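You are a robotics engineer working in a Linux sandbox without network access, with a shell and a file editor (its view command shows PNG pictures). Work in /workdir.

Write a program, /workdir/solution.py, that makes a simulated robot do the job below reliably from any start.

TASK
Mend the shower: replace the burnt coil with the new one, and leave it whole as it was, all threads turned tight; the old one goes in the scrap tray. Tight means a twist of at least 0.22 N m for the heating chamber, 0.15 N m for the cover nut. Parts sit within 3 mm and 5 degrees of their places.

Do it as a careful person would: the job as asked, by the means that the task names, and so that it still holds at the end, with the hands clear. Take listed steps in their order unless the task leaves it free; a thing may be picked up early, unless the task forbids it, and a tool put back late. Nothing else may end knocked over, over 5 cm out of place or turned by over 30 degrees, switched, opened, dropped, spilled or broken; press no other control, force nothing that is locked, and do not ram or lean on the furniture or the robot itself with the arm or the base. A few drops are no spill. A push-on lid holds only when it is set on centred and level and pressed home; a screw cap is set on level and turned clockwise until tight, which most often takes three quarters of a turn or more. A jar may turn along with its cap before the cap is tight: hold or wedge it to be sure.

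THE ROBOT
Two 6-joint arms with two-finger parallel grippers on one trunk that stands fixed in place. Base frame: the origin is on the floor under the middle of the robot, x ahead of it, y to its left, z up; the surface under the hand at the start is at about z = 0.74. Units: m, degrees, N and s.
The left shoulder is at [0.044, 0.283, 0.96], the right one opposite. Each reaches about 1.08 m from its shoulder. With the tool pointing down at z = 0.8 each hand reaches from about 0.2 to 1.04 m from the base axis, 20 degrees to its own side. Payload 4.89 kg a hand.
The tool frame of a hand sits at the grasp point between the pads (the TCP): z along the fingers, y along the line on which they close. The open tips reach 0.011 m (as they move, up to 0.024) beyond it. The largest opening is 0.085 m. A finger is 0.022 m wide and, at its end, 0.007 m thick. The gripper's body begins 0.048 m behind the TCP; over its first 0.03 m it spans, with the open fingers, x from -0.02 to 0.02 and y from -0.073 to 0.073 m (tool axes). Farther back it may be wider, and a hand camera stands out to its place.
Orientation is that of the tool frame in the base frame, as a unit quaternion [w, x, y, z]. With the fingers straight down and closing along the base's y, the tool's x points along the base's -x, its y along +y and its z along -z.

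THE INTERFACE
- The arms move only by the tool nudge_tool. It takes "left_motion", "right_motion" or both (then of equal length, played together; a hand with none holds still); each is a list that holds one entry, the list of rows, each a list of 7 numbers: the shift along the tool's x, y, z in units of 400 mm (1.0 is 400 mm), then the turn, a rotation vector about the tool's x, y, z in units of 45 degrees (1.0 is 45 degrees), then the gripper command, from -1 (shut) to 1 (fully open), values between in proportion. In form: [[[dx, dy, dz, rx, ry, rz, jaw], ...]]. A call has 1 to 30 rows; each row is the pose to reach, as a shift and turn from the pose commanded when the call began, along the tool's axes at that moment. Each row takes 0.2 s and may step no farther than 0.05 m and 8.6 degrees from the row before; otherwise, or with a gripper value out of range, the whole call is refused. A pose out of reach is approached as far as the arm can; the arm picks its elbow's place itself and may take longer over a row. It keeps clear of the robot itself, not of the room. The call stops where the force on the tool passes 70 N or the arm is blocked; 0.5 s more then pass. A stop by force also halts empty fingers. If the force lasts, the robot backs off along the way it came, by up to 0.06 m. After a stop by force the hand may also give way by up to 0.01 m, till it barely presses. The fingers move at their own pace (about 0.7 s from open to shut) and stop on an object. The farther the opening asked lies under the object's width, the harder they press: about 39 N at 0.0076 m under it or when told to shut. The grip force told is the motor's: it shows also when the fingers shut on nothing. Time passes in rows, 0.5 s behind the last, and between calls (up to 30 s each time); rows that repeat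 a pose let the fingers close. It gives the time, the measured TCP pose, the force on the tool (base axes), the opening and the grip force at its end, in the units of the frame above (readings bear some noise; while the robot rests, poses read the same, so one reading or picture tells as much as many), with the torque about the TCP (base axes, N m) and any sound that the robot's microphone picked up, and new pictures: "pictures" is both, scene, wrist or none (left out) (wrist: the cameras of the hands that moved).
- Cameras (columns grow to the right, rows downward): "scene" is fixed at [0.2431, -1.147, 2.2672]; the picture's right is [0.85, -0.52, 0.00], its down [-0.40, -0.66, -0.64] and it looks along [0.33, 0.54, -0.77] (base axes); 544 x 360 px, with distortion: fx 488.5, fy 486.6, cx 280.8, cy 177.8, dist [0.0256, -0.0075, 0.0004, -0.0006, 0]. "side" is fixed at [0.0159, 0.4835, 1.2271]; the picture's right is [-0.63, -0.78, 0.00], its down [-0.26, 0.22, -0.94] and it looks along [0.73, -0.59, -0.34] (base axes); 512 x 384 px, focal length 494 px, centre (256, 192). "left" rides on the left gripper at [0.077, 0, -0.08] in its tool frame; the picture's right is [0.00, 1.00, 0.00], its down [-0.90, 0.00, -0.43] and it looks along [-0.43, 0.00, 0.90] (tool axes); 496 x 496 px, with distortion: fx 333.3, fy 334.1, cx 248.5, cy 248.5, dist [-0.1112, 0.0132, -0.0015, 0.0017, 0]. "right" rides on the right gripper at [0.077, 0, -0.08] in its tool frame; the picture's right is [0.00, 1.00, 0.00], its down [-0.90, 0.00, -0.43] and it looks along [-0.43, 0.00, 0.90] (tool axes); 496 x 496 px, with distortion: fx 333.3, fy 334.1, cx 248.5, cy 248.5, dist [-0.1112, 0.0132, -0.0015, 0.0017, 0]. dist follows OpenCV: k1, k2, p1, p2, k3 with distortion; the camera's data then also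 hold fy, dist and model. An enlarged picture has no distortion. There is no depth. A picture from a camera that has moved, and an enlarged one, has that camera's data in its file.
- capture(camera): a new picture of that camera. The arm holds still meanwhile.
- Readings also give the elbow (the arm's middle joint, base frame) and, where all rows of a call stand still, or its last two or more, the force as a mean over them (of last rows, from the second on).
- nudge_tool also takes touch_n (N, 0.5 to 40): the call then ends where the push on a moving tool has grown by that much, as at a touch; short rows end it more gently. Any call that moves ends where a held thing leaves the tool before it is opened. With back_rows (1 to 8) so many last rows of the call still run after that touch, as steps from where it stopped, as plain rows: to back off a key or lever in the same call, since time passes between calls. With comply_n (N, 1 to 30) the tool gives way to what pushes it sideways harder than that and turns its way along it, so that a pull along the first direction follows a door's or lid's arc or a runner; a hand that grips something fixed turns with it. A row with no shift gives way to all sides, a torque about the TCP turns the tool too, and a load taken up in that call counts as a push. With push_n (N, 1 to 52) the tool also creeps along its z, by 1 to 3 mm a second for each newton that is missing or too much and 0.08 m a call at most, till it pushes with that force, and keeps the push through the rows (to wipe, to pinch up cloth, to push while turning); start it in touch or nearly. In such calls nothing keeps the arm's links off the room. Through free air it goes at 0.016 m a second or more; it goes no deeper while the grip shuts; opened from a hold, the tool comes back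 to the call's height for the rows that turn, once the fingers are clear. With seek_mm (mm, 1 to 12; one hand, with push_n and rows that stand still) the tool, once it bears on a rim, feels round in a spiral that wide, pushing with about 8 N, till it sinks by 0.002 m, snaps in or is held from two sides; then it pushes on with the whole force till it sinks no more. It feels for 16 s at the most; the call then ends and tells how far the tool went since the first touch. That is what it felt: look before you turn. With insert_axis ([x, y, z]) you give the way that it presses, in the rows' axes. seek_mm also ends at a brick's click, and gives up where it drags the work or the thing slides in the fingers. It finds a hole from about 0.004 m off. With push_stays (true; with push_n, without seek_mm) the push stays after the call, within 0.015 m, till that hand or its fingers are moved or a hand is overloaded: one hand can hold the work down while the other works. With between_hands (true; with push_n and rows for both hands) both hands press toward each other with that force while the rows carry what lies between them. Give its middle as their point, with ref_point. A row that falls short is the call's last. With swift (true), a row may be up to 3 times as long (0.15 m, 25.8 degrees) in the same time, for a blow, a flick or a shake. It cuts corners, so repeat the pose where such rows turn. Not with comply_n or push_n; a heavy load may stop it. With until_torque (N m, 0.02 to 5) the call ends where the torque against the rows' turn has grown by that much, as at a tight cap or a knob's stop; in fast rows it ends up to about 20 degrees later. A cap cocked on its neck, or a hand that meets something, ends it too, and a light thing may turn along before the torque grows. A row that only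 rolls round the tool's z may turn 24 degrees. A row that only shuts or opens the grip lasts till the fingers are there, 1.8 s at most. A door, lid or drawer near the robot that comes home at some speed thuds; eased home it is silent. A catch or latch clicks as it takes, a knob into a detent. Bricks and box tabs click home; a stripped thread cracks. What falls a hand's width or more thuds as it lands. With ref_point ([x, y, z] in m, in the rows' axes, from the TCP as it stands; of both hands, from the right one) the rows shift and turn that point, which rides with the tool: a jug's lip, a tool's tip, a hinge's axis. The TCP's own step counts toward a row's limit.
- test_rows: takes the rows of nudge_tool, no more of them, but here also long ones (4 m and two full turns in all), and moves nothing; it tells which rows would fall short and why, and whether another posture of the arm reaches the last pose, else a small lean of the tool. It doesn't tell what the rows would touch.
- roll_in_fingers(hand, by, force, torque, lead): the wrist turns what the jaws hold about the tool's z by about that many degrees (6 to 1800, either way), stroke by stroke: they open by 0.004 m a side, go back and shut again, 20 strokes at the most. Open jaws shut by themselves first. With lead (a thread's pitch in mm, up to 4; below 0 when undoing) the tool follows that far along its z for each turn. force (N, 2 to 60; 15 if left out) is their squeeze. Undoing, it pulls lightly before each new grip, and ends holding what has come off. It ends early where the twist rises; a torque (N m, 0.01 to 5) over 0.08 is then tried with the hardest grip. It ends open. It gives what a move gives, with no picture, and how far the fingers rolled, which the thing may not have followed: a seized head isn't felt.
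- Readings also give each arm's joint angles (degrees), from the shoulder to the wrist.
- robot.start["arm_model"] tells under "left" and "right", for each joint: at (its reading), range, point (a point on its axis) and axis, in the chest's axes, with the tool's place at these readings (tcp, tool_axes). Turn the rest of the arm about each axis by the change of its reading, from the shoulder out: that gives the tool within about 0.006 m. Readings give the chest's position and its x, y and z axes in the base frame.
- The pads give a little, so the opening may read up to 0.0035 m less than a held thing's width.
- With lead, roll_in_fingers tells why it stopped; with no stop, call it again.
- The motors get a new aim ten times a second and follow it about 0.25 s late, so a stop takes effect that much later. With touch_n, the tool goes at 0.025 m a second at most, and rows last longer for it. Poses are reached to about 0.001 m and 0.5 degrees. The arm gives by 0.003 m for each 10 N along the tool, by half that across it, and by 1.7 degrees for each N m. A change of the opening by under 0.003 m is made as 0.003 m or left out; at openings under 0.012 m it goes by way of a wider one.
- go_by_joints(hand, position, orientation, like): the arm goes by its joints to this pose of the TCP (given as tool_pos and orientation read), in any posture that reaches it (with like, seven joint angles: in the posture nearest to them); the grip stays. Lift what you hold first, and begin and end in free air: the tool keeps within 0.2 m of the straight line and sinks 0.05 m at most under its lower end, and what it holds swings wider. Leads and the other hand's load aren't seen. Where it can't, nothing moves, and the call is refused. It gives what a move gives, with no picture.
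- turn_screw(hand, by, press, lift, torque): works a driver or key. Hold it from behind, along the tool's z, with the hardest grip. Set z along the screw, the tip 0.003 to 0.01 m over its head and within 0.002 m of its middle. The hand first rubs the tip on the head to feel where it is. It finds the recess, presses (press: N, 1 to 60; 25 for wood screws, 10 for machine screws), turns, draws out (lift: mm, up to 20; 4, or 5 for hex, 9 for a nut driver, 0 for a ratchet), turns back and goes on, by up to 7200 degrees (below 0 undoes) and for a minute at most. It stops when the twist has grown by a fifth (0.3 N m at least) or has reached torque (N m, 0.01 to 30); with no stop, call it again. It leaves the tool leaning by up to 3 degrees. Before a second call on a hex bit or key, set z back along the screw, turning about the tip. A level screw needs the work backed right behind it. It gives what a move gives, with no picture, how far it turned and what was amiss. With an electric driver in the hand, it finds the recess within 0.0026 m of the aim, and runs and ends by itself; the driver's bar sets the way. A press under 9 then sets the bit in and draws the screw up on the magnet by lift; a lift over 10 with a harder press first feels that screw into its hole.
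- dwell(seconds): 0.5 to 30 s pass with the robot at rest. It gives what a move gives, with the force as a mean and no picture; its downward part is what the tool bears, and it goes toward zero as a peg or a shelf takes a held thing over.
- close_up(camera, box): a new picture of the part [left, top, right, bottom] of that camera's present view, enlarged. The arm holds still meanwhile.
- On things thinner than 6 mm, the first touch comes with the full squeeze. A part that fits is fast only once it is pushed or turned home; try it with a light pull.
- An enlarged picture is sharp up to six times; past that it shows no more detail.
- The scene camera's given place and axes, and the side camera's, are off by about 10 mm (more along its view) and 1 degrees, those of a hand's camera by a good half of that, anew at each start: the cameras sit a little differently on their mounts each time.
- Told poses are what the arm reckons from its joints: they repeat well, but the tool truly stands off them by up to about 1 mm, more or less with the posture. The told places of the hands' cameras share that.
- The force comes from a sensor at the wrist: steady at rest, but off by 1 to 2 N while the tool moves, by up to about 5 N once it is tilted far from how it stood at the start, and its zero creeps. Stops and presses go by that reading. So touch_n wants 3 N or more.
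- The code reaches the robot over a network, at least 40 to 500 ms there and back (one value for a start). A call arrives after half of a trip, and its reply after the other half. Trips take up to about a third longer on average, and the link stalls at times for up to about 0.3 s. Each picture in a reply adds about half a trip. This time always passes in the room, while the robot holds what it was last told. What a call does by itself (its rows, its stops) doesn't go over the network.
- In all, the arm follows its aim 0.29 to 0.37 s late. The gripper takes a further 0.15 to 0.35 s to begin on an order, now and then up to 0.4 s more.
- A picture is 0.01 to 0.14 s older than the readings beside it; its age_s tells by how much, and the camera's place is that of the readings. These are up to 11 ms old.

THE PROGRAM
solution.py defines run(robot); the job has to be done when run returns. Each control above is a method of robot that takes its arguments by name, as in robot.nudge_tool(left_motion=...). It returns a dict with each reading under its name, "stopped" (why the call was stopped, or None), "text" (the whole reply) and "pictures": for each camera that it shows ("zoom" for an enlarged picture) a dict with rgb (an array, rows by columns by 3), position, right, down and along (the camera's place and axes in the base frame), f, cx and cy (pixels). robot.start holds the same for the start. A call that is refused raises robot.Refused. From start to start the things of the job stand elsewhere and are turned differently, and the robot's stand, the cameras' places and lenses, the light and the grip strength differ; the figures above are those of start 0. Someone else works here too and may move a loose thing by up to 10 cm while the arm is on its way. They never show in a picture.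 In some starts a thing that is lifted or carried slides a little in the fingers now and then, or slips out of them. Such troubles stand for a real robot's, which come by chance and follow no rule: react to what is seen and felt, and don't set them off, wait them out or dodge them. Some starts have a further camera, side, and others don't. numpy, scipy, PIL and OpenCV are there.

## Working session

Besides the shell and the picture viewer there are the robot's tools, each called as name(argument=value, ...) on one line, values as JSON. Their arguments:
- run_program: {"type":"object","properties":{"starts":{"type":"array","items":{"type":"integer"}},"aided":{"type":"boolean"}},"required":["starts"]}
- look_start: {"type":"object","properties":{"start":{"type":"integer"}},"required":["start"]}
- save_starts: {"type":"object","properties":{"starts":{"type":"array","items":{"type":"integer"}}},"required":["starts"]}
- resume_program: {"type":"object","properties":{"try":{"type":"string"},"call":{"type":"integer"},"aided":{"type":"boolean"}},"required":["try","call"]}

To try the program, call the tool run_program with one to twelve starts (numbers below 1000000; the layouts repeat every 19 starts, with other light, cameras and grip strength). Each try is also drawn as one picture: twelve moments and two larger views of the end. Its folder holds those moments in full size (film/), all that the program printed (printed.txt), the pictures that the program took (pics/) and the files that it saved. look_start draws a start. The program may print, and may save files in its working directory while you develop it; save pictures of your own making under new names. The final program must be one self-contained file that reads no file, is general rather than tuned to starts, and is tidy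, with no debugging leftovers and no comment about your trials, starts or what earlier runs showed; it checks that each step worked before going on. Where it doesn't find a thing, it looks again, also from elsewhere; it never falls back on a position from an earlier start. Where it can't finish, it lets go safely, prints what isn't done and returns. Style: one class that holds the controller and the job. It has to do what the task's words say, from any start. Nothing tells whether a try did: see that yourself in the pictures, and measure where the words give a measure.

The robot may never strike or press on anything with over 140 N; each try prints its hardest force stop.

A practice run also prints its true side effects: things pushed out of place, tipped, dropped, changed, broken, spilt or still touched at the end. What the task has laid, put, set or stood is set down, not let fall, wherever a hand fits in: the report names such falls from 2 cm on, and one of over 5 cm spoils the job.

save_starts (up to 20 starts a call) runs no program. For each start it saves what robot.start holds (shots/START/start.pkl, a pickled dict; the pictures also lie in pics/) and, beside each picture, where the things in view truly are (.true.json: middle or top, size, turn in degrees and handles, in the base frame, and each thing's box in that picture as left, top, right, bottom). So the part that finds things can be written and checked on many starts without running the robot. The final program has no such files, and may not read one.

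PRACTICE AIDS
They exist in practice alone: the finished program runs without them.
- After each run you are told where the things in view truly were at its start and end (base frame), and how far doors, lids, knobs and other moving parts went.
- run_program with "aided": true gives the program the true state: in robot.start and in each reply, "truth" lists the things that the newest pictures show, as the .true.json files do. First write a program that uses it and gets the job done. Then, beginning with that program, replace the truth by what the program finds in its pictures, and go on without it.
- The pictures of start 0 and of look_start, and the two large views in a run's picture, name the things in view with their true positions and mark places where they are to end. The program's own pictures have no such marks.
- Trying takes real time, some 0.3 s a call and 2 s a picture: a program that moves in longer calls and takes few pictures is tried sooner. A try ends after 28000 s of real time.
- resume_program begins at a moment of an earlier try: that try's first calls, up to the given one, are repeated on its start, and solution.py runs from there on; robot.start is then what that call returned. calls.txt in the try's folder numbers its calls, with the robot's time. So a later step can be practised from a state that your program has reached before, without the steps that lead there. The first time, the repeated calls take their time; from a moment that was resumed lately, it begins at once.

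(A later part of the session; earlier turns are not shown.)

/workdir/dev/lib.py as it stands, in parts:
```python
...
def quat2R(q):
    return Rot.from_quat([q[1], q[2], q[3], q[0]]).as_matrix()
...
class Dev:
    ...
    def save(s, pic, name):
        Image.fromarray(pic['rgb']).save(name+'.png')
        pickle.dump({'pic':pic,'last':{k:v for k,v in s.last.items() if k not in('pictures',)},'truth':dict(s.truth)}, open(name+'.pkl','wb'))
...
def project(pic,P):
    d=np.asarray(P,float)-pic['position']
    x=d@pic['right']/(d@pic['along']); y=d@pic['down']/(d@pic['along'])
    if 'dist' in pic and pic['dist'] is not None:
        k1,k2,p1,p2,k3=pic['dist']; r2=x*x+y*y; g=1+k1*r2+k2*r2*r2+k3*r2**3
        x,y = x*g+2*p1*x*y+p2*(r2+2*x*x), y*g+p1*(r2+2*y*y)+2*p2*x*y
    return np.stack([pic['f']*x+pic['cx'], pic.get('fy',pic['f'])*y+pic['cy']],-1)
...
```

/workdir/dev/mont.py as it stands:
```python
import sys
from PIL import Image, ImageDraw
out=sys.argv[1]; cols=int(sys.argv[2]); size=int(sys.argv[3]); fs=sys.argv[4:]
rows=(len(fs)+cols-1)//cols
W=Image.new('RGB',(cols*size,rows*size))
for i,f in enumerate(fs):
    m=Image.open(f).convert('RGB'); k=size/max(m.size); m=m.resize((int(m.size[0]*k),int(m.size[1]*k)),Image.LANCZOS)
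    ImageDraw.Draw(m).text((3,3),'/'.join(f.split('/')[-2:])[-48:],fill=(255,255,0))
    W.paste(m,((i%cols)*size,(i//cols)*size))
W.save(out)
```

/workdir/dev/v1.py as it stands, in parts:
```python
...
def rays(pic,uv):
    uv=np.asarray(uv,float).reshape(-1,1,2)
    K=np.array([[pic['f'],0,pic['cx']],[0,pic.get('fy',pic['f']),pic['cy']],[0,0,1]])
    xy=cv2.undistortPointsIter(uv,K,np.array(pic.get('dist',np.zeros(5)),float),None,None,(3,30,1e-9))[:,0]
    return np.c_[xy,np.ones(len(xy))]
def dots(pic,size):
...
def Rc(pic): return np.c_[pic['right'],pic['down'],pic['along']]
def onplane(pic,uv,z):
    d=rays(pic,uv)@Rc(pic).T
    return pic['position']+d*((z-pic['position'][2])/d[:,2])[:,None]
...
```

```bash
cd /workdir; cut -c1-420 runs/014_start0/printed.txt | sed -e 's/wall=[0-9]* //' -e "s/'size[^]]*\], //" | head -8; python3 dev/mont.py dev/v.png 4 400 runs/013_start0/{c_over,w_over}.png runs/014_start0/{w_sq,w_on,n_over}.png runs/006_start0/{nut_parkedz,w_parkedz,c_parkedz}.png runs/007_start0/ch_parkedz.png runs/006_start0/{washer_onz,cover_onz,disc_onz}.png
```

```text
[grip] t=492.4 p=[ 0.7591 -0.1003  0.954 ] z=[-0.002  0.    -1.   ] yaw=-0.0 F=[-0.2, -0.2, 0.0] T=[0.04, -0.01, 0.01] w=0.0349 g=22.6 j6=14.5 stop=None
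[grip] t=494.1 p=[ 0.7591 -0.1003  0.954 ] z=[-0.002  0.    -1.   ] yaw=-0.0 F=[-0.2, -0.2, 0.1] T=[0.04, -0.02, 0.01] w=0.0349 g=37.8 j6=14.5 stop=None
touch t 497.1 d [ 2.5 -1.8 20.3] F [0.5, 0.2, 0.4] T [0.02, 0.07, 0.02] w 0.0349 STOP []
seek t 504.4 d [-0.1  0.  -0.1] F [0.5, -0.8, 1.0] T [0.13, 0.01, 0.02] w 0.0349 STOP []
   >> right_mean force: [0.16, -0.17, 2.97] | the right tool went since the first touch: [-0.0027, 0.0018, -0.0201]
     T rubber washer {'centre': [0.76, -0.1, 0.907], 'yaw': -90.0, 'tilt': 0, 'foot_top_z': [0.903, 0.911]}
touch t 505.9 d [-0.1  0.  -0.1] F [0.4, -0.8, 1.1] T [0.14, -0.01, 0.01] w 0.0349 STOP []
     T rubber washer {'centre': [0.76, -0.1, 0.907], 'yaw': -90.0, 'tilt': 0, 'foot_top_z': [0.903, 0.911]}
```

View /workdir/dev/v.png

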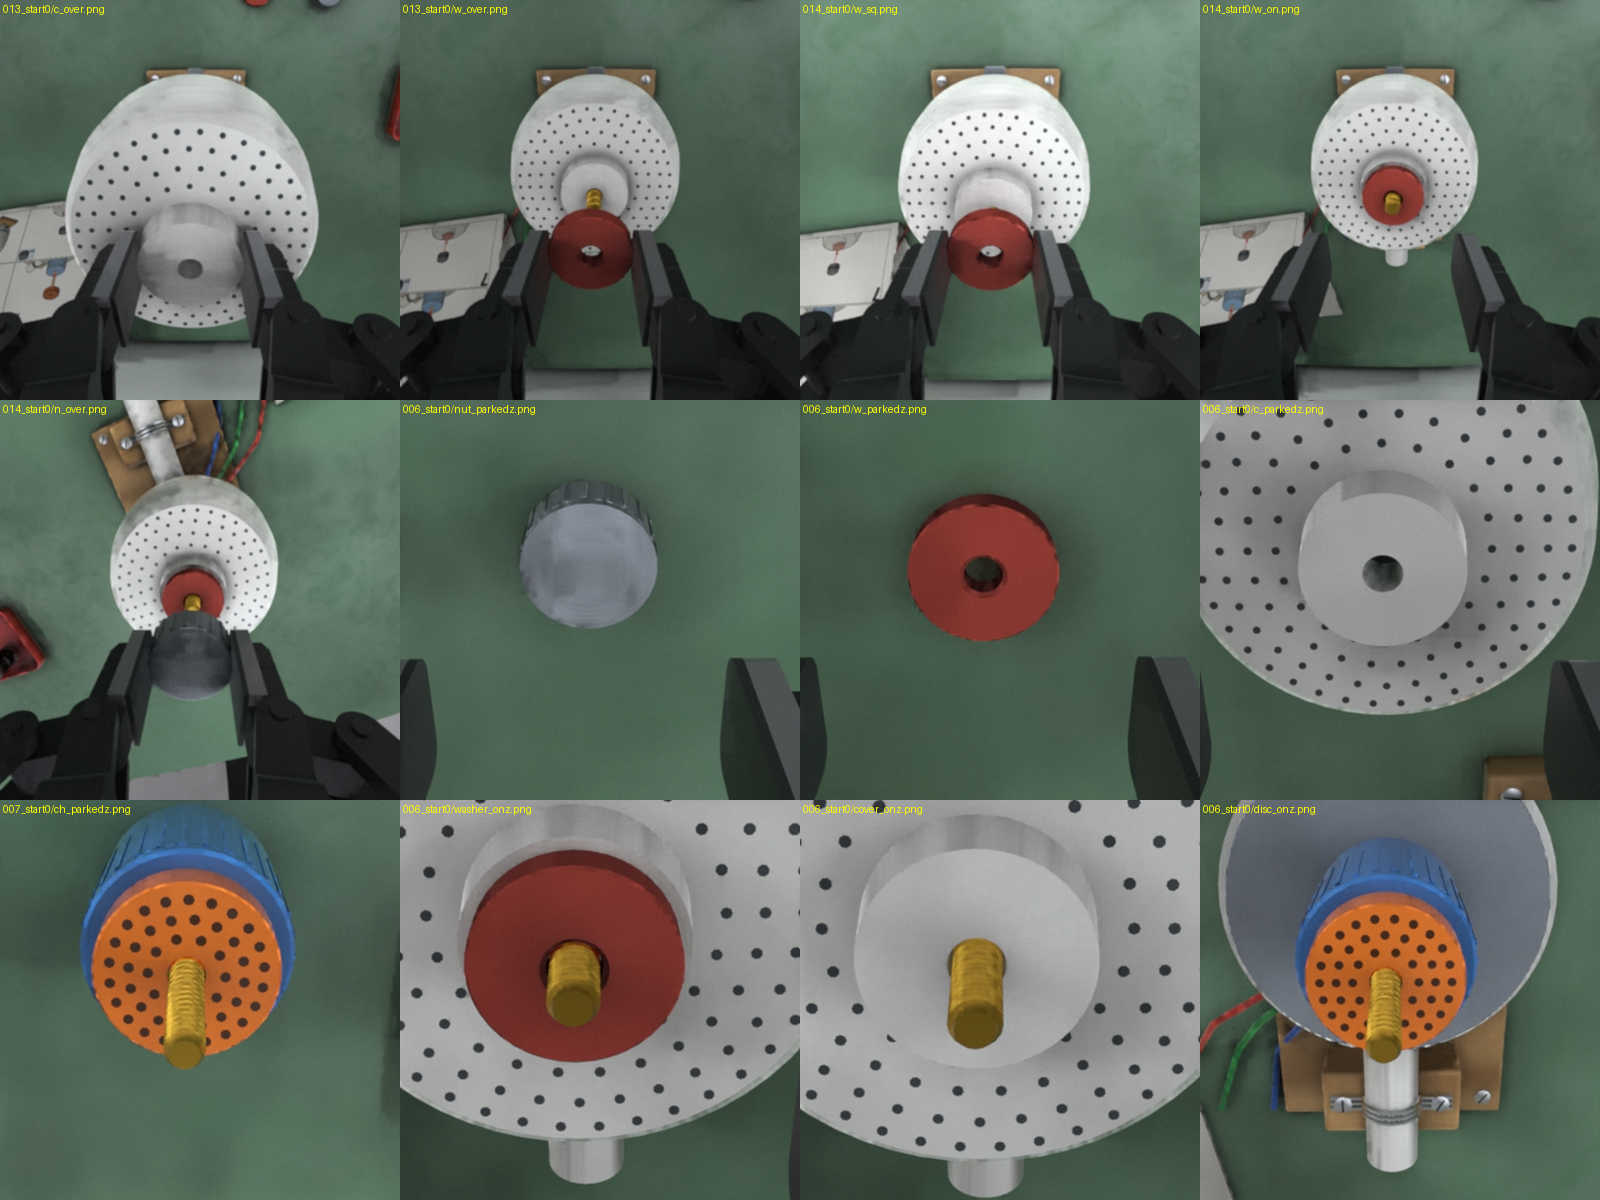

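```bash
cd /workdir; cat > dev/v2.py <<'EOF'
from v1 import *
X0,X1,Y0,Y1,C=0.25,1.25,-0.85,0.65,0.004
def ortho(pic,z):
    xs,ys=np.meshgrid(np.arange(X0,X1,C),np.arange(Y0,Y1,C),indexing='ij')
    P=np.stack([xs,ys,np.full_like(xs,z)],-1)
    uv=project(pic,P).astype(np.float32)
    d=(P-pic['position']); c=(d@pic['along'])/np.linalg.norm(d,axis=-1)
    im=cv2.remap(pic['rgb'],uv[...,0],uv[...,1],cv2.INTER_LINEAR)
    ok=(uv>=0).all(-1)&(uv<495).all(-1)&(c>0.55)
    return im,ok
if __name__=='__main__':
    out=[]
    for s in [0,1,2,4,6,14]:
        acc=None
        for k in range(3):
            pic=pickle.load(open(f'runs/009_start{s}/ov{k}.pkl','rb'))['pic']
            im,ok=ortho(pic,0.74)
            l=np.log(im.astype(float)+6); g=l[...,1]-(l[...,0]+l[...,2])/2; g[~ok]=-9
            if acc is None: acc=im*ok[...,None]; best=g
            else:
                m=g>best; acc[m]=im[m]; best=np.maximum(best,g)
        acc=np.ascontiguousarray(acc[::-1,::-1])
        for x in np.arange(0.3,1.3,0.1):
            for y in np.arange(-0.8,0.7,0.1):
                cv2.circle(acc,(int((Y1-y)/C),int((X1-x)/C)),1,(255,255,0) if abs(y)>0.01 and abs(x-0.5)>0.01 else (255,0,255),-1)
        out.append(cv2.resize(acc,None,fx=1.4,fy=1.4))
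    Image.fromarray(np.vstack([np.hstack(out[:3]),np.hstack(out[3:])])).save('dev/v.png')
EOF
PYTHONPATH=dev python3 dev/v2.py; python3 - <<'EOF'
import json,glob,pickle
for s in range(19):
    f=glob.glob(f'/workdir/shots/{s}/**/*scene*.true.json',recursive=True)[0]
    t=json.load(open(f)); t=t if isinstance(t,list) else t.get('things',t)
    T={x['name']:x for x in t}
    st=pickle.load(open(f'/workdir/shots/{s}/start.pkl','rb'))
    print(s,T['spray cover']['centre'],T['spray cover']['yaw'],T.get('new coil',{}).get('centre'),T.get('new coil',{}).get('yaw'),T.get('leaflet',{}).get('centre'),T.get('leaflet',{}).get('yaw'),st['chest position'],st['right_tool_pos'],st['left_tool_pos'])
EOF
```

```text
0 [0.76, -0.1, 0.859] -90.0 [0.783, -0.381, 0.753] -135.0 None None [-0.0001, 0.0, 0.9599] [0.4901, -0.2708, 1.1782] [0.5531, 0.2264, 1.1913]
1 [0.91, -0.2, 0.859] -90.0 [0.771, -0.262, 0.753] 98.0 None None [-0.0001, -0.0, 0.9599] [0.6144, -0.391, 1.1541] [0.4657, 0.0906, 1.1851]
2 [0.91, -0.2, 0.859] -90.0 [0.821, -0.222, 0.753] -100.0 None None [0.0001, 0.0001, 0.9599] [0.6139, -0.3258, 1.1391] [0.5412, 0.1459, 1.1406]
3 [0.86, -0.2, 0.859] -90.0 [0.688, -0.209, 0.753] -68.0 None None [0.0001, -0.0001, 0.96] [0.5242, -0.3097, 1.1176] [0.3831, 0.0627, 1.2045]
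4 [0.86, -0.15, 0.859] -90.0 [0.939, -0.348, 0.753] -30.0 None None [-0.0, 0.0, 0.9601] [0.5351, -0.3204, 1.1208] [0.5482, 0.1191, 1.1086]
5 [0.86, -0.1, 0.859] -90.0 [0.876, -0.263, 0.753] 96.0 None None [0.0, -0.0, 0.9601] [0.4989, -0.2556, 1.1777] [0.5406, 0.1497, 1.1175]
6 [0.76, -0.1, 0.859] -90.0 [0.58, -0.415, 0.753] 63.0 None None [0.0, 0.0002, 0.96] [0.4995, -0.2549, 1.1904] [0.5865, 0.2622, 1.1524]
7 [0.81, -0.25, 0.859] -90.0 [0.702, -0.303, 0.753] 82.0 None None [0.0001, -0.0001, 0.9601] [0.5722, -0.5109, 1.1967] [0.4726, 0.0309, 1.1701]
8 [0.76, -0.2, 0.859] -90.0 [0.631, -0.481, 0.753] -8.0 None None [-0.0001, -0.0001, 0.9599] [0.4606, -0.3196, 1.2039] [0.462, 0.1089, 1.1923]
9 [0.81, -0.2, 0.859] -90.0 [0.832, -0.395, 0.753] 128.0 None None [-0.0, -0.0, 0.9604] [0.4958, -0.2605, 1.1366] [0.5504, 0.1049, 1.1329]
10 [0.86, -0.2, 0.859] -90.0 [0.879, -0.359, 0.753] -3.0 None None [-0.0002, -0.0, 0.9599] [0.4679, -0.3085, 1.1519] [0.5345, 0.1691, 1.1623]
11 [0.81, -0.1, 0.859] -90.0 [0.758, -0.313, 0.753] 80.0 None None [-0.0001, -0.0002, 0.96] [0.5201, -0.2076, 1.1083] [0.6056, 0.1736, 1.1105]
12 [0.76, -0.2, 0.859] -90.0 [0.744, -0.423, 0.753] -131.0 None None [0.0001, 0.0001, 0.9602] [0.5409, -0.3135, 1.1984] [0.471, 0.0544, 1.1542]
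13 [0.81, -0.1, 0.859] -90.0 [0.661, -0.391, 0.753] -34.0 None None [-0.0001, 0.0003, 0.9601] [0.5956, -0.2661, 1.1032] [0.5186, 0.2138, 1.1724]
14 [0.91, -0.2, 0.859] -90.0 [0.913, -0.537, 0.753] -12.0 None None [-0.0, 0.0001, 0.9601] [0.4808, -0.2883, 1.1943] [0.5381, 0.1586, 1.1494]
15 [0.81, -0.15, 0.859] -90.0 [0.8, -0.45, 0.753] -172.0 None None [-0.0, 0.0001, 0.96] [0.5103, -0.2313, 1.1841] [0.5365, 0.1625, 1.1519]
16 [0.86, -0.1, 0.859] -90.0 [0.832, -0.392, 0.753] -133.0 None None [-0.0001, -0.0001, 0.96] [0.5008, -0.2512, 1.1332] [0.5184, 0.2122, 1.1519]
17 [0.86, -0.2, 0.859] -90.0 [0.788, -0.39, 0.753] -51.0 None None [0.0, -0.0002, 0.96] [0.5124, -0.3597, 1.1598] [0.541, 0.1471, 1.1598]
18 [0.76, -0.15, 0.859] -90.0 [0.753, -0.27, 0.753] 62.0 None None [0.0, -0.0001, 0.9599] [0.4916, -0.2689, 1.173] [0.5343, 0.1687, 1.1408]Traceback (most recent call last):
  File "/workdir/dev/v2.py", line 1, in <module>
    from v1 import *
  File "/workdir/dev/v1.py", line 1, in <module>
    import pickle, numpy as np, cv2, sys
ModuleNotFoundError: No module named 'cv2'
```

View /workdir/dev/v.png

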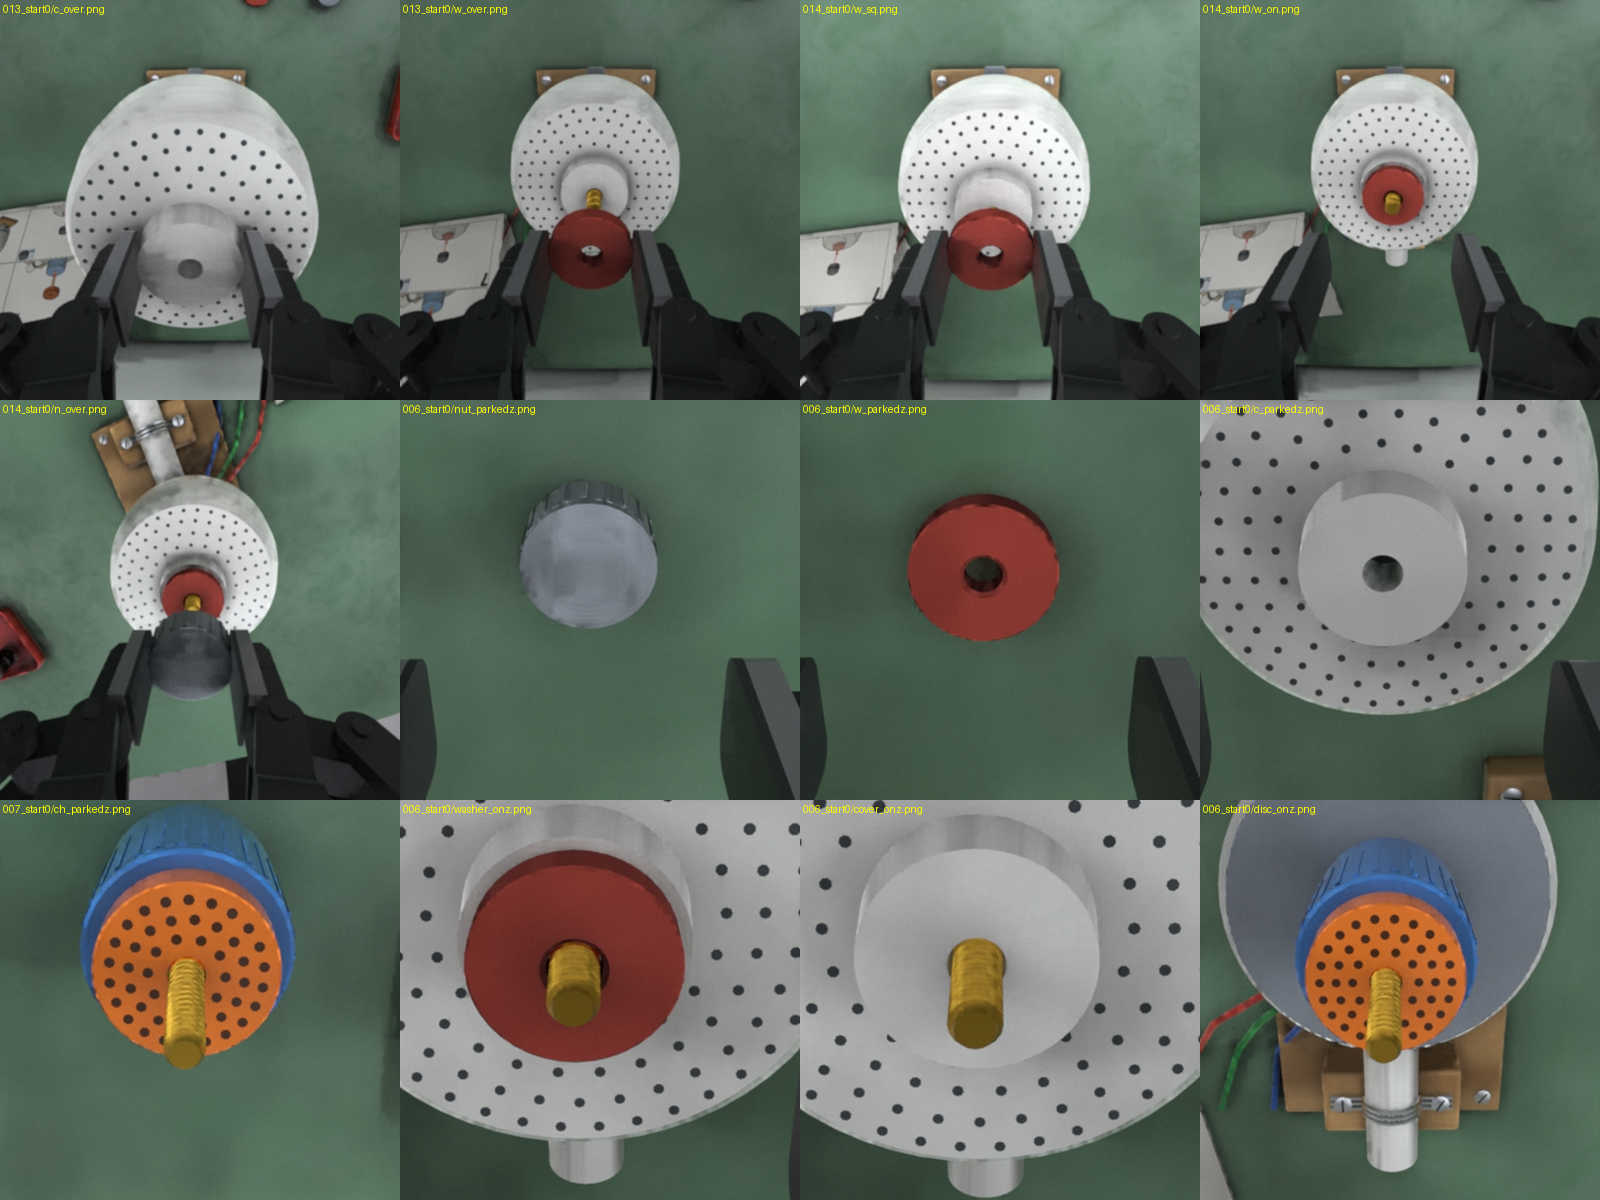

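```bash
cd /workdir; python3 dev/v2.py && echo ok
```

```text
ok
```

View /workdir/dev/v.png

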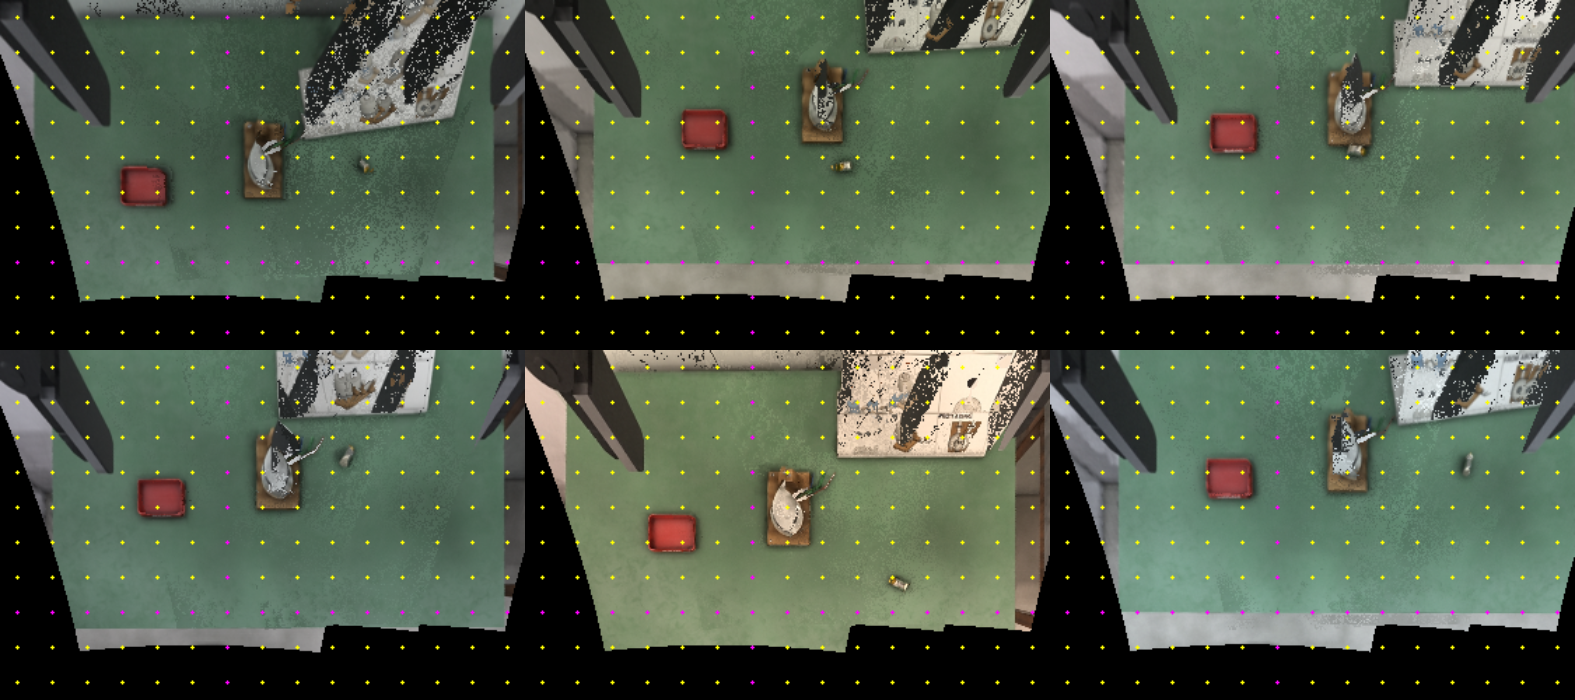

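```bash
cd /workdir; cat > dev/v3.py <<'EOF'
from v1 import *
d=pickle.load(open('runs/006_start0/c_parkedz.pkl','rb')); pic=d['pic']
S=np.array(d['truth']['spray cover']['centre']); S[2]=0.889-0.076
def getd(pic,S):
    px=pic['f']/np.linalg.norm(S-pic['position'])*0.002
    uv,w=dots(pic,px); P=onplane(pic,uv,S[2])-S
    k=(np.hypot(P[:,0],P[:,1])<0.066)&(w>0.4*np.percentile(w,90))
    return uv[k],P[k,:2]*1000
for f in ['runs/006_start0/c_parkedz.pkl','runs/009_start0/calz1.pkl','runs/009_start14/calz3.pkl']:
    d=pickle.load(open(f,'rb')); pic=d['pic']; S=np.array(d['truth']['spray cover']['centre']); S[2]+=0.03
    uv,Q=getd(pic,S)
    best=max(((np.exp(2j*np.pi*np.linalg.norm(Q-[a,b],axis=1)/7.3).sum().__abs__(),a,b) for a in np.arange(-14,14,.25) for b in np.arange(-14,14,.25)))
    Q=Q-best[1:]; r=np.linalg.norm(Q,axis=1); th=np.arctan2(Q[:,1],Q[:,0])
    print(f,best,len(Q))
    for lo,hi in [(17,25),(25,33),(33,40),(40,47),(47,56)]:
        k=(r>lo)&(r<hi)
        if k.sum()<3: continue
        sc=[(abs(np.exp(1j*n*th[k]).mean()),n,np.degrees(np.angle(np.exp(1j*n*th[k]).mean()))/n) for n in range(8,60)]
        print(' ',k.sum(),np.median(r[k]).round(2),r[k].std().round(2),np.round(max(sc),2))
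EOF
python3 dev/v3.py
```

```text
runs/006_start0/c_parkedz.pkl (np.float64(93.97518644867664), np.float64(-8.75), np.float64(-4.75)) 100
  17 29.22 0.08 [ 1.   20.    0.17]
  26 36.76 0.06 [ 1.   26.   -6.75]
  28 44.31 0.08 [ 1.   32.    0.18]
  28 50.76 0.1 [ 1.   38.   -4.54]
runs/009_start0/calz1.pkl (np.float64(91.62312895130394), np.float64(-3.75), np.float64(-6.0)) 96
  15 29.03 0.08 [ 1.   20.    0.08]
  21 36.55 0.06 [ 1.   26.   -6.84]
  27 44.08 0.06 [ 1.   32.    0.08]
  33 50.54 0.06 [ 1.   38.   -4.65]
runs/009_start14/calz3.pkl (np.float64(100.13058533165204), np.float64(3.0), np.float64(-1.75)) 113
  16 27.84 0.16 [ 1.   20.   -0.34]
  26 35.12 0.11 [ 1.   26.    6.66]
  32 42.36 0.11 [ 1.   32.   -0.26]
  39 48.58 0.15 [ 1.   38.    4.48]
```

```bash
cd /workdir; cat > dev/v4.py <<'EOF'
from v1 import *
from scipy.spatial import cKDTree
import glob
COUNTS=[20,26,32,38]; RAD=np.array([28.9,36.3,43.7,50.1])/1000
ring=np.concatenate([[i]*n for i,n in enumerate(COUNTS)])
ang=np.concatenate([(np.arange(n)+0.5*(i%2))*2*np.pi/n for i,n in enumerate(COUNTS)])
def pattern(rad,yaw=0): return np.c_[rad[ring]*np.cos(ang+yaw),rad[ring]*np.sin(ang+yaw),0*ang]
def assoc(pic,S):
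    px=pic['f']/np.linalg.norm(S-pic['position'])*0.002
    uv,w=dots(pic,px); P=onplane(pic,uv,S[2])-S
    k=(np.hypot(P[:,0],P[:,1])<0.07); uv,w,P=uv[k],w[k],P[k,:2]
    k=w>0.4*np.sort(w)[-min(len(w),50)]; uv,P=uv[k],P[k]
    g=np.arange(-0.02,0.02,0.0007); C=np.stack(np.meshgrid(g,g),-1).reshape(-1,1,2)
    r=np.linalg.norm(P-C,axis=2)
    best=(0,)
    for s in np.arange(0.93,1.071,0.01):
        sc=np.exp(-(np.abs(r[...,None]*s-RAD).min(2)/0.0008)**2).sum(1); i=sc.argmax()
        if sc[i]>best[0]: best=(sc[i],s,C[i,0])
    Q=(P-best[2])*best[1]
    ys=np.radians(np.arange(-20,20,0.5)); T=cKDTree(Q)
    sc=[np.exp(-(T.query(pattern(RAD,y)[:,:2])[0]/0.0012)**2).sum() for y in ys]
    M=pattern(RAD,ys[np.argmax(sc)])[:,:2]
    dd,j=T.query(M); k=dd<0.0018
    for it in range(2):
        H,_=cv2.findHomography(pattern(RAD)[k,:2],P[j[k]]); M=cv2.perspectiveTransform(pattern(RAD)[None,:,:2],H)[0]
        dd,j=cKDTree(P).query(M); k=dd<0.0008
    return np.nonzero(k)[0],uv[j[k]]
def load(s,names):
    out=[]
    for n in names:
        d=pickle.load(open(f'runs/009_start{s}/{n}.pkl','rb')); pic=d['pic']; S=np.array(d['truth']['spray cover']['centre']); S[2]=0.889
        idx,uv=assoc(pic,S)
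        Rt=quat2R(d['last']['right_orientation']); 
        out.append(dict(pic=pic,idx=idx,xy=rays(pic,uv)[:,:2],Rt=Rt,name=n))
    return S,out
def fit(S,views,rad=None,fixz=False):
    def res(x):
        r_=RAD+x[10:14]/1000 if rad is None else rad
        M=pattern(r_,x[9])+S+x[6:9]/1000*[1,1,not fixz]; dR=Rot.from_rotvec(x[:3],degrees=True).as_matrix(); out=[]
        for v in views:
            Rcam=Rot.from_matrix(Rc(v['pic'])).as_matrix()@dR
            c=(M[v['idx']]-v['pic']['position']-v['Rt']@x[3:6]/1000)@Rcam
            out.append(((c[:,:2]/c[:,2:]-v['xy'])*c[:,2:]*1000).ravel())
        return np.concatenate(out+[x[3:6]*0.01,x[8:9]*0.001])
    r=least_squares(res,np.zeros(14 if rad is None else 10))
    return r.x,np.sqrt(np.mean(r.fun**2))
if __name__=='__main__':
    D={}
    for s in [0,1,2,3,4,5,6,7,10,13,14,15]:
        D[s]=load(s,[f'cal{k}' for k in range(8)]+['calz1','calz3'])
        S,V=D[s]
        x,e=fit(S,[v for v in V if 'z' not in v['name']])
        print(s,[len(v['idx']) for v in V],np.round(x[:9],2),np.round(RAD*1000+x[10:],2),round(e,3))
    pickle.dump(D,open('dev/cal.pkl','wb'))
EOF
time python3 dev/v4.py
```

```text
0 [92, 96, 100, 112, 100, 112, 87, 93, 96, 112] [ -0.13   0.21   0.01 -12.52   3.81  14.48  -2.03  -0.07  -0.12] [26.75 33.72 40.66 46.6 ] 0.095
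1 [96, 95, 100, 112, 101, 111, 92, 95, 95, 112] [-0.3  -0.09  0.04 -3.    2.75  5.23  0.24  0.06  1.75] [26.88 33.86 40.84 46.8 ] 0.105
2 [95, 94, 100, 111, 102, 112, 87, 95, 95, 111] [-0.91  0.3  -0.01  1.5   4.19 -2.96 -0.84 -0.42  1.3 ] [27.05 34.1  41.13 47.13] 0.144
3 [95, 15, 11, 13, 13, 14, 14, 12, 12, 14] [ -2.51  -0.54  -2.67 -33.5    4.37  82.45 -21.07  -4.72   2.01] [17.25 20.49 24.43 29.07] 3.497
4 [94, 97, 102, 111, 102, 111, 87, 94, 97, 111] [ 0.02  0.13  0.26  2.42 -3.49 -7.16 -0.43  0.46  1.95] [27.04 34.06 41.07 47.08] 0.112
5 [96, 18, 11, 11, 14, 16, 93, 16, 50, 17] [ -1.41  -1.32  -0.29 -22.     1.84  62.38 -17.47  -6.28   5.8 ] [18.27 22.83 27.41 31.75] 2.616
6 [95, 96, 101, 112, 102, 111, 92, 95, 97, 111] [-0.42  0.8  -0.11  4.09 -2.4  -4.77  0.   -0.01  0.37] [27.08 34.1  41.12 47.13] 0.11
7 [96, 12, 13, 11, 12, 14, 12, 13, 14, 13] [ -1.85   1.57   6.42 -21.72  -6.48  50.77 -14.58  -5.47   8.34] [20.9  25.05 29.72 34.06] 2.921
10 [96, 97, 101, 108, 102, 111, 90, 95, 97, 111] [-0.65 -0.45 -0.27  2.99  9.77 -5.9   0.97  0.87  1.08] [27.06 34.09 41.12 47.13] 0.131
13 [95, 95, 101, 111, 102, 111, 90, 95, 97, 111] [ 0.2   0.24  0.44  2.11 -0.43 -3.42 -0.79 -0.64  0.16] [26.91 33.91 40.89 46.87] 0.072
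14 [95, 96, 101, 111, 102, 111, 88, 92, 96, 112] [ 0.23  0.39 -0.25 -5.34 -2.93  4.81 -0.4   0.16  0.86] [26.96 33.95 40.94 46.93] 0.091
15 [95, 97, 102, 111, 102, 112, 88, 94, 97, 112] [-0.09  0.19 -0.14 -2.93  0.77 -2.03 -0.99  0.29  1.27] [27.05 34.07 41.1  47.1 ] 0.097
real	0m38.908s
user	0m39.454s
sys	0m0.411s
```

```bash
cd /workdir; sed -i 's/\[28.9,36.3,43.7,50.1\]/[27,34,41,47]/; s/np.arange(0.93,1.071,0.01)/np.arange(0.84,1.161,0.0125)/; s/S\[2\]=0.889/S[2]=0.890/' dev/v4.py; python3 dev/v4.py | cut -c1-200; cat > dev/v5.py <<'EOF'
from v4 import *
D=pickle.load(open('dev/cal.pkl','rb'))
for sel in (['cal0','cal1','cal2','cal3','cal4','cal5','cal6','cal7'],['cal1','cal2','cal3','cal4','cal5'],['cal0','cal1','cal3','cal4','cal6']):
    print(sel)
    for s,(S,V) in D.items():
        x,e=fit(S,[v for v in V if v['name'] in sel],rad=RAD)
        print(s,np.round(x[:9],2),round(np.degrees(x[9]),2),round(e,3))
EOF
python3 dev/v5.py
```

```text
0 [92, 96, 100, 112, 100, 112, 87, 93, 96, 112] [ -0.13   0.21   0.01 -12.52   3.81  14.48  -2.03  -0.07  -1.12] [26.75 33.72 40.66 46.6 ] 0.095
1 [96, 95, 100, 112, 101, 111, 92, 95, 94, 111] [-0.3  -0.09  0.04 -3.    2.75  5.23  0.24  0.06  0.75] [26.88 33.86 40.84 46.8 ] 0.105
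2 [95, 94, 100, 111, 102, 112, 87, 95, 95, 111] [-0.91  0.3  -0.01  1.5   4.19 -2.96 -0.84 -0.42  0.3 ] [27.05 34.1  41.13 47.13] 0.144
3 [95, 96, 102, 112, 102, 112, 92, 95, 98, 112] [-0.11  0.18 -0.52 -1.5   3.98 -9.21 -0.31 -0.29 -0.32] [26.89 33.87 40.85 46.81] 0.106
4 [94, 97, 102, 111, 102, 111, 87, 94, 97, 111] [ 0.02  0.13  0.26  2.42 -3.49 -7.16 -0.43  0.46  0.95] [27.04 34.06 41.07 47.08] 0.112
5 [96, 97, 102, 111, 101, 111, 93, 95, 97, 112] [  0.18  -0.55  -0.41   6.69  -1.81 -10.76  -0.16   0.29   1.34] [26.87 33.84 40.81 46.78] 0.112
6 [95, 96, 101, 112, 102, 111, 92, 95, 97, 110] [-0.42  0.8  -0.11  4.09 -2.4  -4.77  0.   -0.01 -0.63] [27.08 34.1  41.12 47.13] 0.11
7 [96, 96, 102, 111, 102, 111, 90, 93, 97, 111] [-0.39 -0.08  0.37  2.4  -3.27 -8.56 -0.4  -0.67 -0.59] [26.98 33.97 40.97 46.96] 0.117
10 [96, 97, 101, 108, 102, 111, 90, 95, 97, 111] [-0.65 -0.45 -0.27  2.99  9.77 -5.9   0.97  0.87  0.08] [27.06 34.09 41.12 47.13] 0.131
13 [95, 95, 101, 111, 102, 111, 90, 95, 97, 111] [ 0.2   0.24  0.44  2.11 -0.43 -3.42 -0.79 -0.64 -0.84] [26.91 33.91 40.89 46.87] 0.072
14 [95, 96, 101, 111, 102, 111, 88, 92, 96, 112] [ 0.23  0.39 -0.25 -5.34 -2.93  4.81 -0.4   0.16 -0.14] [26.96 33.95 40.94 46.93] 0.091
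15 [95, 97, 102, 111, 102, 112, 88, 94, 97, 112] [-0.09  0.19 -0.14 -2.93  0.77 -2.03 -0.99  0.29  0.27] [27.05 34.07 41.1  47.1 ] 0.097
['cal0', 'cal1', 'cal2', 'cal3', 'cal4', 'cal5', 'cal6', 'cal7']
0 [ -0.09   0.21   0.01 -12.07   3.85  13.05  -1.71   0.08  -1.17] 0.12 0.103
1 [-0.29 -0.09  0.04 -2.73  2.76  4.51  0.41  0.1   0.72] -0.22 0.107
2 [-0.92  0.3  -0.01  1.3   4.17 -2.42 -0.95 -0.45  0.31] 0.11 0.145
3 [-0.09  0.17 -0.52 -1.25  4.   -9.95 -0.15 -0.25 -0.36] 0.11 0.108
4 [ 0.02  0.13  0.26  2.3  -3.48 -6.84 -0.5   0.43  0.96] 0.04 0.112
5 [  0.19  -0.55  -0.41   7.04  -1.82 -11.64   0.02   0.37   1.3 ] 0.07 0.114
6 [-0.43  0.8  -0.11  3.89 -2.39 -4.25 -0.1  -0.06 -0.61] 0.08 0.111
7 [-0.38 -0.08  0.37  2.45 -3.28 -8.71 -0.37 -0.67 -0.6 ] -0.33 0.117
10 [-0.66 -0.44 -0.27  2.79  9.73 -5.39  0.85  0.84  0.1 ] -0.03 0.131
13 [ 0.22  0.24  0.44  2.31 -0.43 -3.93 -0.68 -0.6  -0.87] 0.13 0.073
14 [ 0.23  0.39 -0.25 -5.24 -2.94  4.55 -0.34  0.17 -0.15] 0.13 0.091
15 [-0.1   0.19 -0.14 -3.06  0.76 -1.64 -1.07  0.26  0.28] -0.1 0.098
['cal1', 'cal2', 'cal3', 'cal4', 'cal5']
0 [ -0.09  -0.18   0.84 -12.22   4.83  -2.13  -1.51  -0.48  13.96] -0.79 0.066
1 [ -0.42  -8.64  17.72  -7.54  27.82 -14.14   1.35 -13.65  19.6 ] -19.84 0.073
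2 [ -0.94  -8.61  17.65  -4.97  31.21 -43.77   0.37 -14.09  41.72] -19.64 0.104
3 [ -0.12  -1.18   2.6   -1.47   8.04  17.88   0.33  -2.59 -28.19] -3.31 0.084
4 [ -0.18  -0.09   0.41   2.91  -2.76 -25.19  -0.46   0.33  19.67] -0.16 0.091
5 [  0.34  -3.93   6.42   6.11   9.86 -79.45   1.65  -4.65  68.8 ] -7.52 0.091
6 [ -0.48  -5.19  12.35   2.    16.86 -39.2    2.57  -9.17  34.33] -13.74 0.109
7 [ -0.55   5.61 -11.58   0.14 -21.26  -0.33  -3.15   8.19  -8.55] 12.91 0.099
10 [ -0.94  16.49 -35.22  -8.25 -42.71 -64.36 -14.47  22.91  59.38] 38.82 0.109
13 [  0.09   1.5   -2.28   2.55  -4.57 -28.02  -1.6    1.32  23.49] 3.15 0.056
14 [  0.33   0.73  -1.04  -5.63  -3.91 -16.    -0.49   0.81  20.25] 0.99 0.083
15 [  0.01   8.23 -16.9   -6.89 -22.94 -11.37  -7.38  11.67   9.94] 18.49 0.067
['cal0', 'cal1', 'cal3', 'cal4', 'cal6']
0 [ -0.04   0.23   0.05 -12.23   3.8   12.8   -1.74   0.07  -1.03] 0.08 0.087
1 [-0.26 -0.11  0.03 -2.82  2.88  4.35  0.37  0.09  0.81] -0.22 0.091
2 [-0.96  0.25 -0.07  1.39  4.45 -2.2  -0.86 -0.35  0.2 ] 0.15 0.086
3 [ -0.05   0.19  -0.57  -1.4    3.99 -10.16  -0.26  -0.17  -0.24] 0.17 0.082
4 [ 0.02  0.17  0.33  2.25 -3.72 -6.77 -0.49  0.37  0.99] -0.02 0.121
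5 [  0.22  -0.51  -0.38   6.94  -2.08 -11.78  -0.     0.3    1.38] 0.05 0.082
6 [-0.44  0.87 -0.04  3.94 -2.73 -4.12 -0.13 -0.08 -0.65] 0.04 0.102
7 [-0.38 -0.1   0.37  2.43 -3.16 -8.65 -0.37 -0.67 -0.6 ] -0.34 0.135
10 [-0.69 -0.45 -0.27  2.9   9.77 -5.22  0.84  0.81  0.02] -0.04 0.152
13 [ 0.23  0.24  0.43  2.23 -0.4  -3.95 -0.71 -0.58 -0.83] 0.15 0.079
14 [ 0.25  0.41 -0.23 -5.32 -3.03  4.51 -0.38  0.12 -0.08] 0.11 0.094
15 [-0.13  0.22 -0.13 -2.89  0.63 -1.48 -1.05  0.25  0.17] -0.11 0.096
```

```bash
cd /workdir; cat > dev/v6.py <<'EOF'
from v4 import *
D=pickle.load(open('dev/cal.pkl','rb'))
S,V=D[0]
x,e=fit(S,[v for v in V if 'z' not in v['name']],rad=RAD); print(x)
def corr(pic,Rt):
    R=Rot.from_matrix(Rc(pic)).as_matrix()@Rot.from_rotvec(x[:3],degrees=True).as_matrix()
    return {**pic,'position':pic['position']+Rt@x[3:6]/1000,'right':R[:,0],'down':R[:,1],'along':R[:,2]}
for f in ['009_start0/cal%d'%k for k in range(8)]+['006_start0/cover_on','006_start0/washer_on','006_start0/c_held','006_start0/c_parked','013_start0/c_over','013_start0/w_over','014_start0/w_sq','014_start0/w_on','014_start0/n_over']:
    d=pickle.load(open(f'runs/{f}.pkl','rb')); Rt=quat2R(d['last']['right_orientation']); p=np.array(d['last']['right_tool_pos']); pic=corr(d['pic'],Rt)
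    T=np.array(d['truth']['spray cover']['centre'])+[0,0,0.031]
    idx,uv=assoc(pic,T); xy=rays(pic,uv)[:,:2]
    def res(q):
        c=(pattern(RAD,q[3])[idx]+T+q[:3]/1000-pic['position'])@Rc(pic); return ((c[:,:2]/c[:,2:]-xy)*c[:,2:]*1000).ravel()
    r=least_squares(res,np.zeros(4))
    print(f,len(idx),'vs truth',r.x[:3].round(2),'vs tcp',((T-p)*1000+r.x[:3]).round(2),np.sqrt(np.mean(r.fun**2)).round(3),'cam in tool',(Rt.T@(d['pic']['position']-p)*1000).round(2))
EOF
python3 dev/v6.py
```

```text
[ -0.0879   0.2119   0.013  -12.0692   3.851   13.0519  -1.7126   0.0788  -1.1665   0.002 ]
009_start0/cal0 92 vs truth [-1.57  0.14 -1.3 ] vs tcp [ 107.53   50.74 -191.1 ] 0.096 cam in tool [ 77.72   0.11 -80.69]
009_start0/cal1 96 vs truth [-1.88  0.15 -1.21] vs tcp [  34.62   16.85 -101.31] 0.046 cam in tool [ 77.8    0.09 -80.05]
009_start0/cal2 100 vs truth [-1.82 -0.04 -1.08] vs tcp [  34.68   16.96 -101.08] 0.035 cam in tool [ 77.02   1.06 -80.4 ]
009_start0/cal3 112 vs truth [-1.68  0.14 -1.22] vs tcp [  34.72   17.04 -101.12] 0.033 cam in tool [ 76.07   0.11 -80.44]
009_start0/cal4 100 vs truth [-1.82  0.03 -1.11] vs tcp [  33.98   17.23 -101.51] 0.038 cam in tool [ 77.2   -1.18 -80.71]
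009_start0/cal5 112 vs truth [-1.69  0.05 -1.39] vs tcp [  34.31   16.95 -101.69] 0.03 cam in tool [ 75.87  -0.47 -80.34]
009_start0/cal6 87 vs truth [-1.53  0.09 -1.3 ] vs tcp [  89.37   41.59 -101.  ] 0.069 cam in tool [ 77.33   0.14 -80.83]
009_start0/cal7 93 vs truth [-1.53  0.09 -1.02] vs tcp [ 25.47  12.99 -70.82] 0.032 cam in tool [ 77.88  -0.31 -80.98]
006_start0/cover_on 112 vs truth [-1.9   0.09 -1.12] vs tcp [ -1.1    0.39 -74.02] 0.053 cam in tool [ 77.92  -0.59 -80.19]
006_start0/washer_on 111 vs truth [-1.54  0.08 -1.21] vs tcp [ -0.24   0.88 -80.61] 0.029 cam in tool [ 77.62  -0.56 -80.19]
006_start0/c_held 79 vs truth [-1.56 -0.06 -1.12] vs tcp [ -0.66  -0.06 -24.82] 0.05 cam in tool [ 77.66  -0.35 -80.34]
006_start0/c_parked 112 vs truth [-1.94 -0.09 -1.69] vs tcp [ -0.44  -0.09 -84.49] 0.04 cam in tool [ 77.74  -0.47 -80.56]
013_start0/c_over 79 vs truth [-1.81  0.26 -1.66] vs tcp [ -0.71  -0.04 -23.36] 0.059 cam in tool [ 77.76  -0.5  -80.84]
013_start0/w_over 89 vs truth [-1.97  0.13 -1.05] vs tcp [ -1.17   0.43 -88.25] 0.033 cam in tool [ 78.02  -0.44 -80.29]
014_start0/w_sq 79 vs truth [-1.97  0.35 -0.9 ] vs tcp [ -1.07   0.65 -64.9 ] 0.036 cam in tool [ 77.96  -0.1  -80.54]
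014_start0/w_on 112 vs truth [-1.72  0.12 -1.25] vs tcp [ -1.12  -0.18 -91.15] 0.036 cam in tool [ 77.6  -0.6 -80.4]
014_start0/n_over 87 vs truth [-1.9   0.08 -0.87] vs tcp [ -1.6    0.38 -89.67] 0.032 cam in tool [ 76.12   0.53 -80.53]
```

```bash
cd /workdir; cat > dev/v7.py <<'EOF'
from v4 import *
D=pickle.load(open('dev/cal.pkl','rb'))
for s,(S,V) in D.items():
    A=[]
    for v in V:
        if 'z' in v['name']: continue
        d=pickle.load(open(f'runs/009_start{s}/{v["name"]}.pkl','rb')); p=np.array(d['last']['right_tool_pos'])
        M=v['Rt'].T@Rc(v['pic']); A.append([np.degrees(np.arctan2(-M[0,2],M[2,2])),np.degrees(M[1,2]),np.degrees(M[0,0])])
        e=v['pic']['position']-p-v['Rt']@[0.077,0,-0.08]
        v['pic']={**v['pic'],'position':p+v['Rt']@[0.077,0,-0.08]}
        if v['name']=='cal1': e1=e
    x,er=fit(S,[v for v in V if 'z' not in v['name']],rad=RAD)
    print(s,np.mean(A,0).round(2),np.std(A,0).round(2),'e',(e1*1000).round(2),np.round(x[:9],2),round(er,3))
d=pickle.load(open(f'runs/009_start0/calz1.pkl','rb')); print({k:v for k,v in d['pic'].items() if k!='rgb'}); d=pickle.load(open(f'runs/009_start0/cal1.pkl','rb')); print({k:v for k,v in d['pic'].items() if k!='rgb'})
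EOF
python3 dev/v7.py; cat runs/009_start0/calls.txt | head -12; grep -n "capture" -A0 runs/009_start0/calls.txt | head -3
```

```text
0 [25.5   0.01 -0.03] [0.08 0.07 0.04] e [-0.77 -0.25  0.05] [ -0.16   0.36   0.2  -11.97   3.24  13.58  -0.74   0.37  -2.13] 0.093
1 [25.49  0.01 -0.01] [0.05 0.04 0.05] e [-0.19  0.64  0.07] [-0.53  0.12 -0.14 -2.1   1.95  5.39  0.71 -0.27  0.14] 0.122
2 [25.47  0.01  0.04] [0.09 0.07 0.06] e [-0.68 -0.68  0.37] [-0.9   0.35 -0.43  1.08  4.22 -1.97 -0.18  0.47 -0.64] 0.155
3 [25.52 -0.06  0.  ] [0.06 0.13 0.08] e [-0.67  0.35 -0.01] [-0.18  0.34 -0.84 -0.87  3.46 -8.11  0.34 -0.69 -2.18] 0.138
4 [25.51 -0.03 -0.06] [0.04 0.06 0.06] e [-0.47  0.51 -0.12] [-0.01 -0.04  0.55  2.29 -2.94 -5.99  0.3  -0.16 -0.15] 0.094
5 [25.5  -0.   -0.01] [0.13 0.08 0.03] e [-0.8   0.29 -0.02] [  0.24  -0.59  -0.57   6.84  -1.67 -10.39   0.79   0.1   -0.46] 0.104
6 [25.51 -0.04 -0.05] [0.05 0.06 0.05] e [-0.63  0.62  0.27] [-0.52  0.93  0.17  4.15 -2.78 -3.73  0.55 -0.9  -1.39] 0.155
7 [25.44 -0.02 -0.05] [0.13 0.08 0.07] e [-0.35  0.47 -0.69] [-0.2   0.1   0.07  1.92 -4.07 -5.8   0.05 -1.15 -3.9 ] 0.135
10 [25.51 -0.04 -0.11] [0.06 0.1  0.06] e [ 0.84 -0.71  0.37] [-0.7  -0.31 -0.23  2.98  9.11 -3.9  -0.    1.07 -1.88] 0.14
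13 [25.47  0.03  0.08] [0.03 0.08 0.07] e [-0.49 -0.81  0.29] [ 0.09  0.53  0.11  2.63 -1.55 -3.28 -0.43  0.26 -1.44] 0.117
14 [25.47 -0.03 -0.03] [0.09 0.04 0.07] e [-0.1   0.63 -0.05] [ 0.2   0.57 -0.62 -5.36 -3.41  4.83 -0.12  0.04 -0.82] 0.139
15 [25.45  0.01 -0.02] [0.08 0.06 0.06] e [-0.97  0.21 -0.05] [-0.27  0.17 -0.1  -2.59  0.86 -0.07 -0.06  0.23 -1.27] 0.13
{'position': array([ 0.6524, -0.1491,  1.0701]), 'right': array([-0.4137,  0.9104,  0.0015]), 'down': array([0.8207, 0.3722, 0.4336]), 'along': array([ 0.3942,  0.1805, -0.9012]), 'f': 748.9, 'cx': 249.9, 'cy': 120.9, 'age_s': 0.02}
{'position': array([ 0.6525, -0.1489,  1.07  ]), 'right': array([-0.4137,  0.9104,  0.0015]), 'down': array([0.8212, 0.3725, 0.4324]), 'along': array([ 0.3931,  0.18  , -0.9017]), 'f': 333.3, 'cx': 248.5, 'cy': 248.5, 'fy': 334.1, 'dist': array([-0.1112,  0.0132, -0.0015,  0.0017,  0.    ]), 'model': 'radial', 'age_s': 0.031}
1 2.8 s nudge_tool
2 5.0 s nudge_tool
3 5.1 s capture
4 7.6 s nudge_tool
5 7.7 s capture
6 10.3 s nudge_tool
7 10.5 s capture
8 12.9 s nudge_tool
9 13.0 s capture
10 14.9 s nudge_tool
11 15.0 s capture
12 15.5 s close_up
3:3 5.1 s capture
--
5:5 7.7 s capture
```

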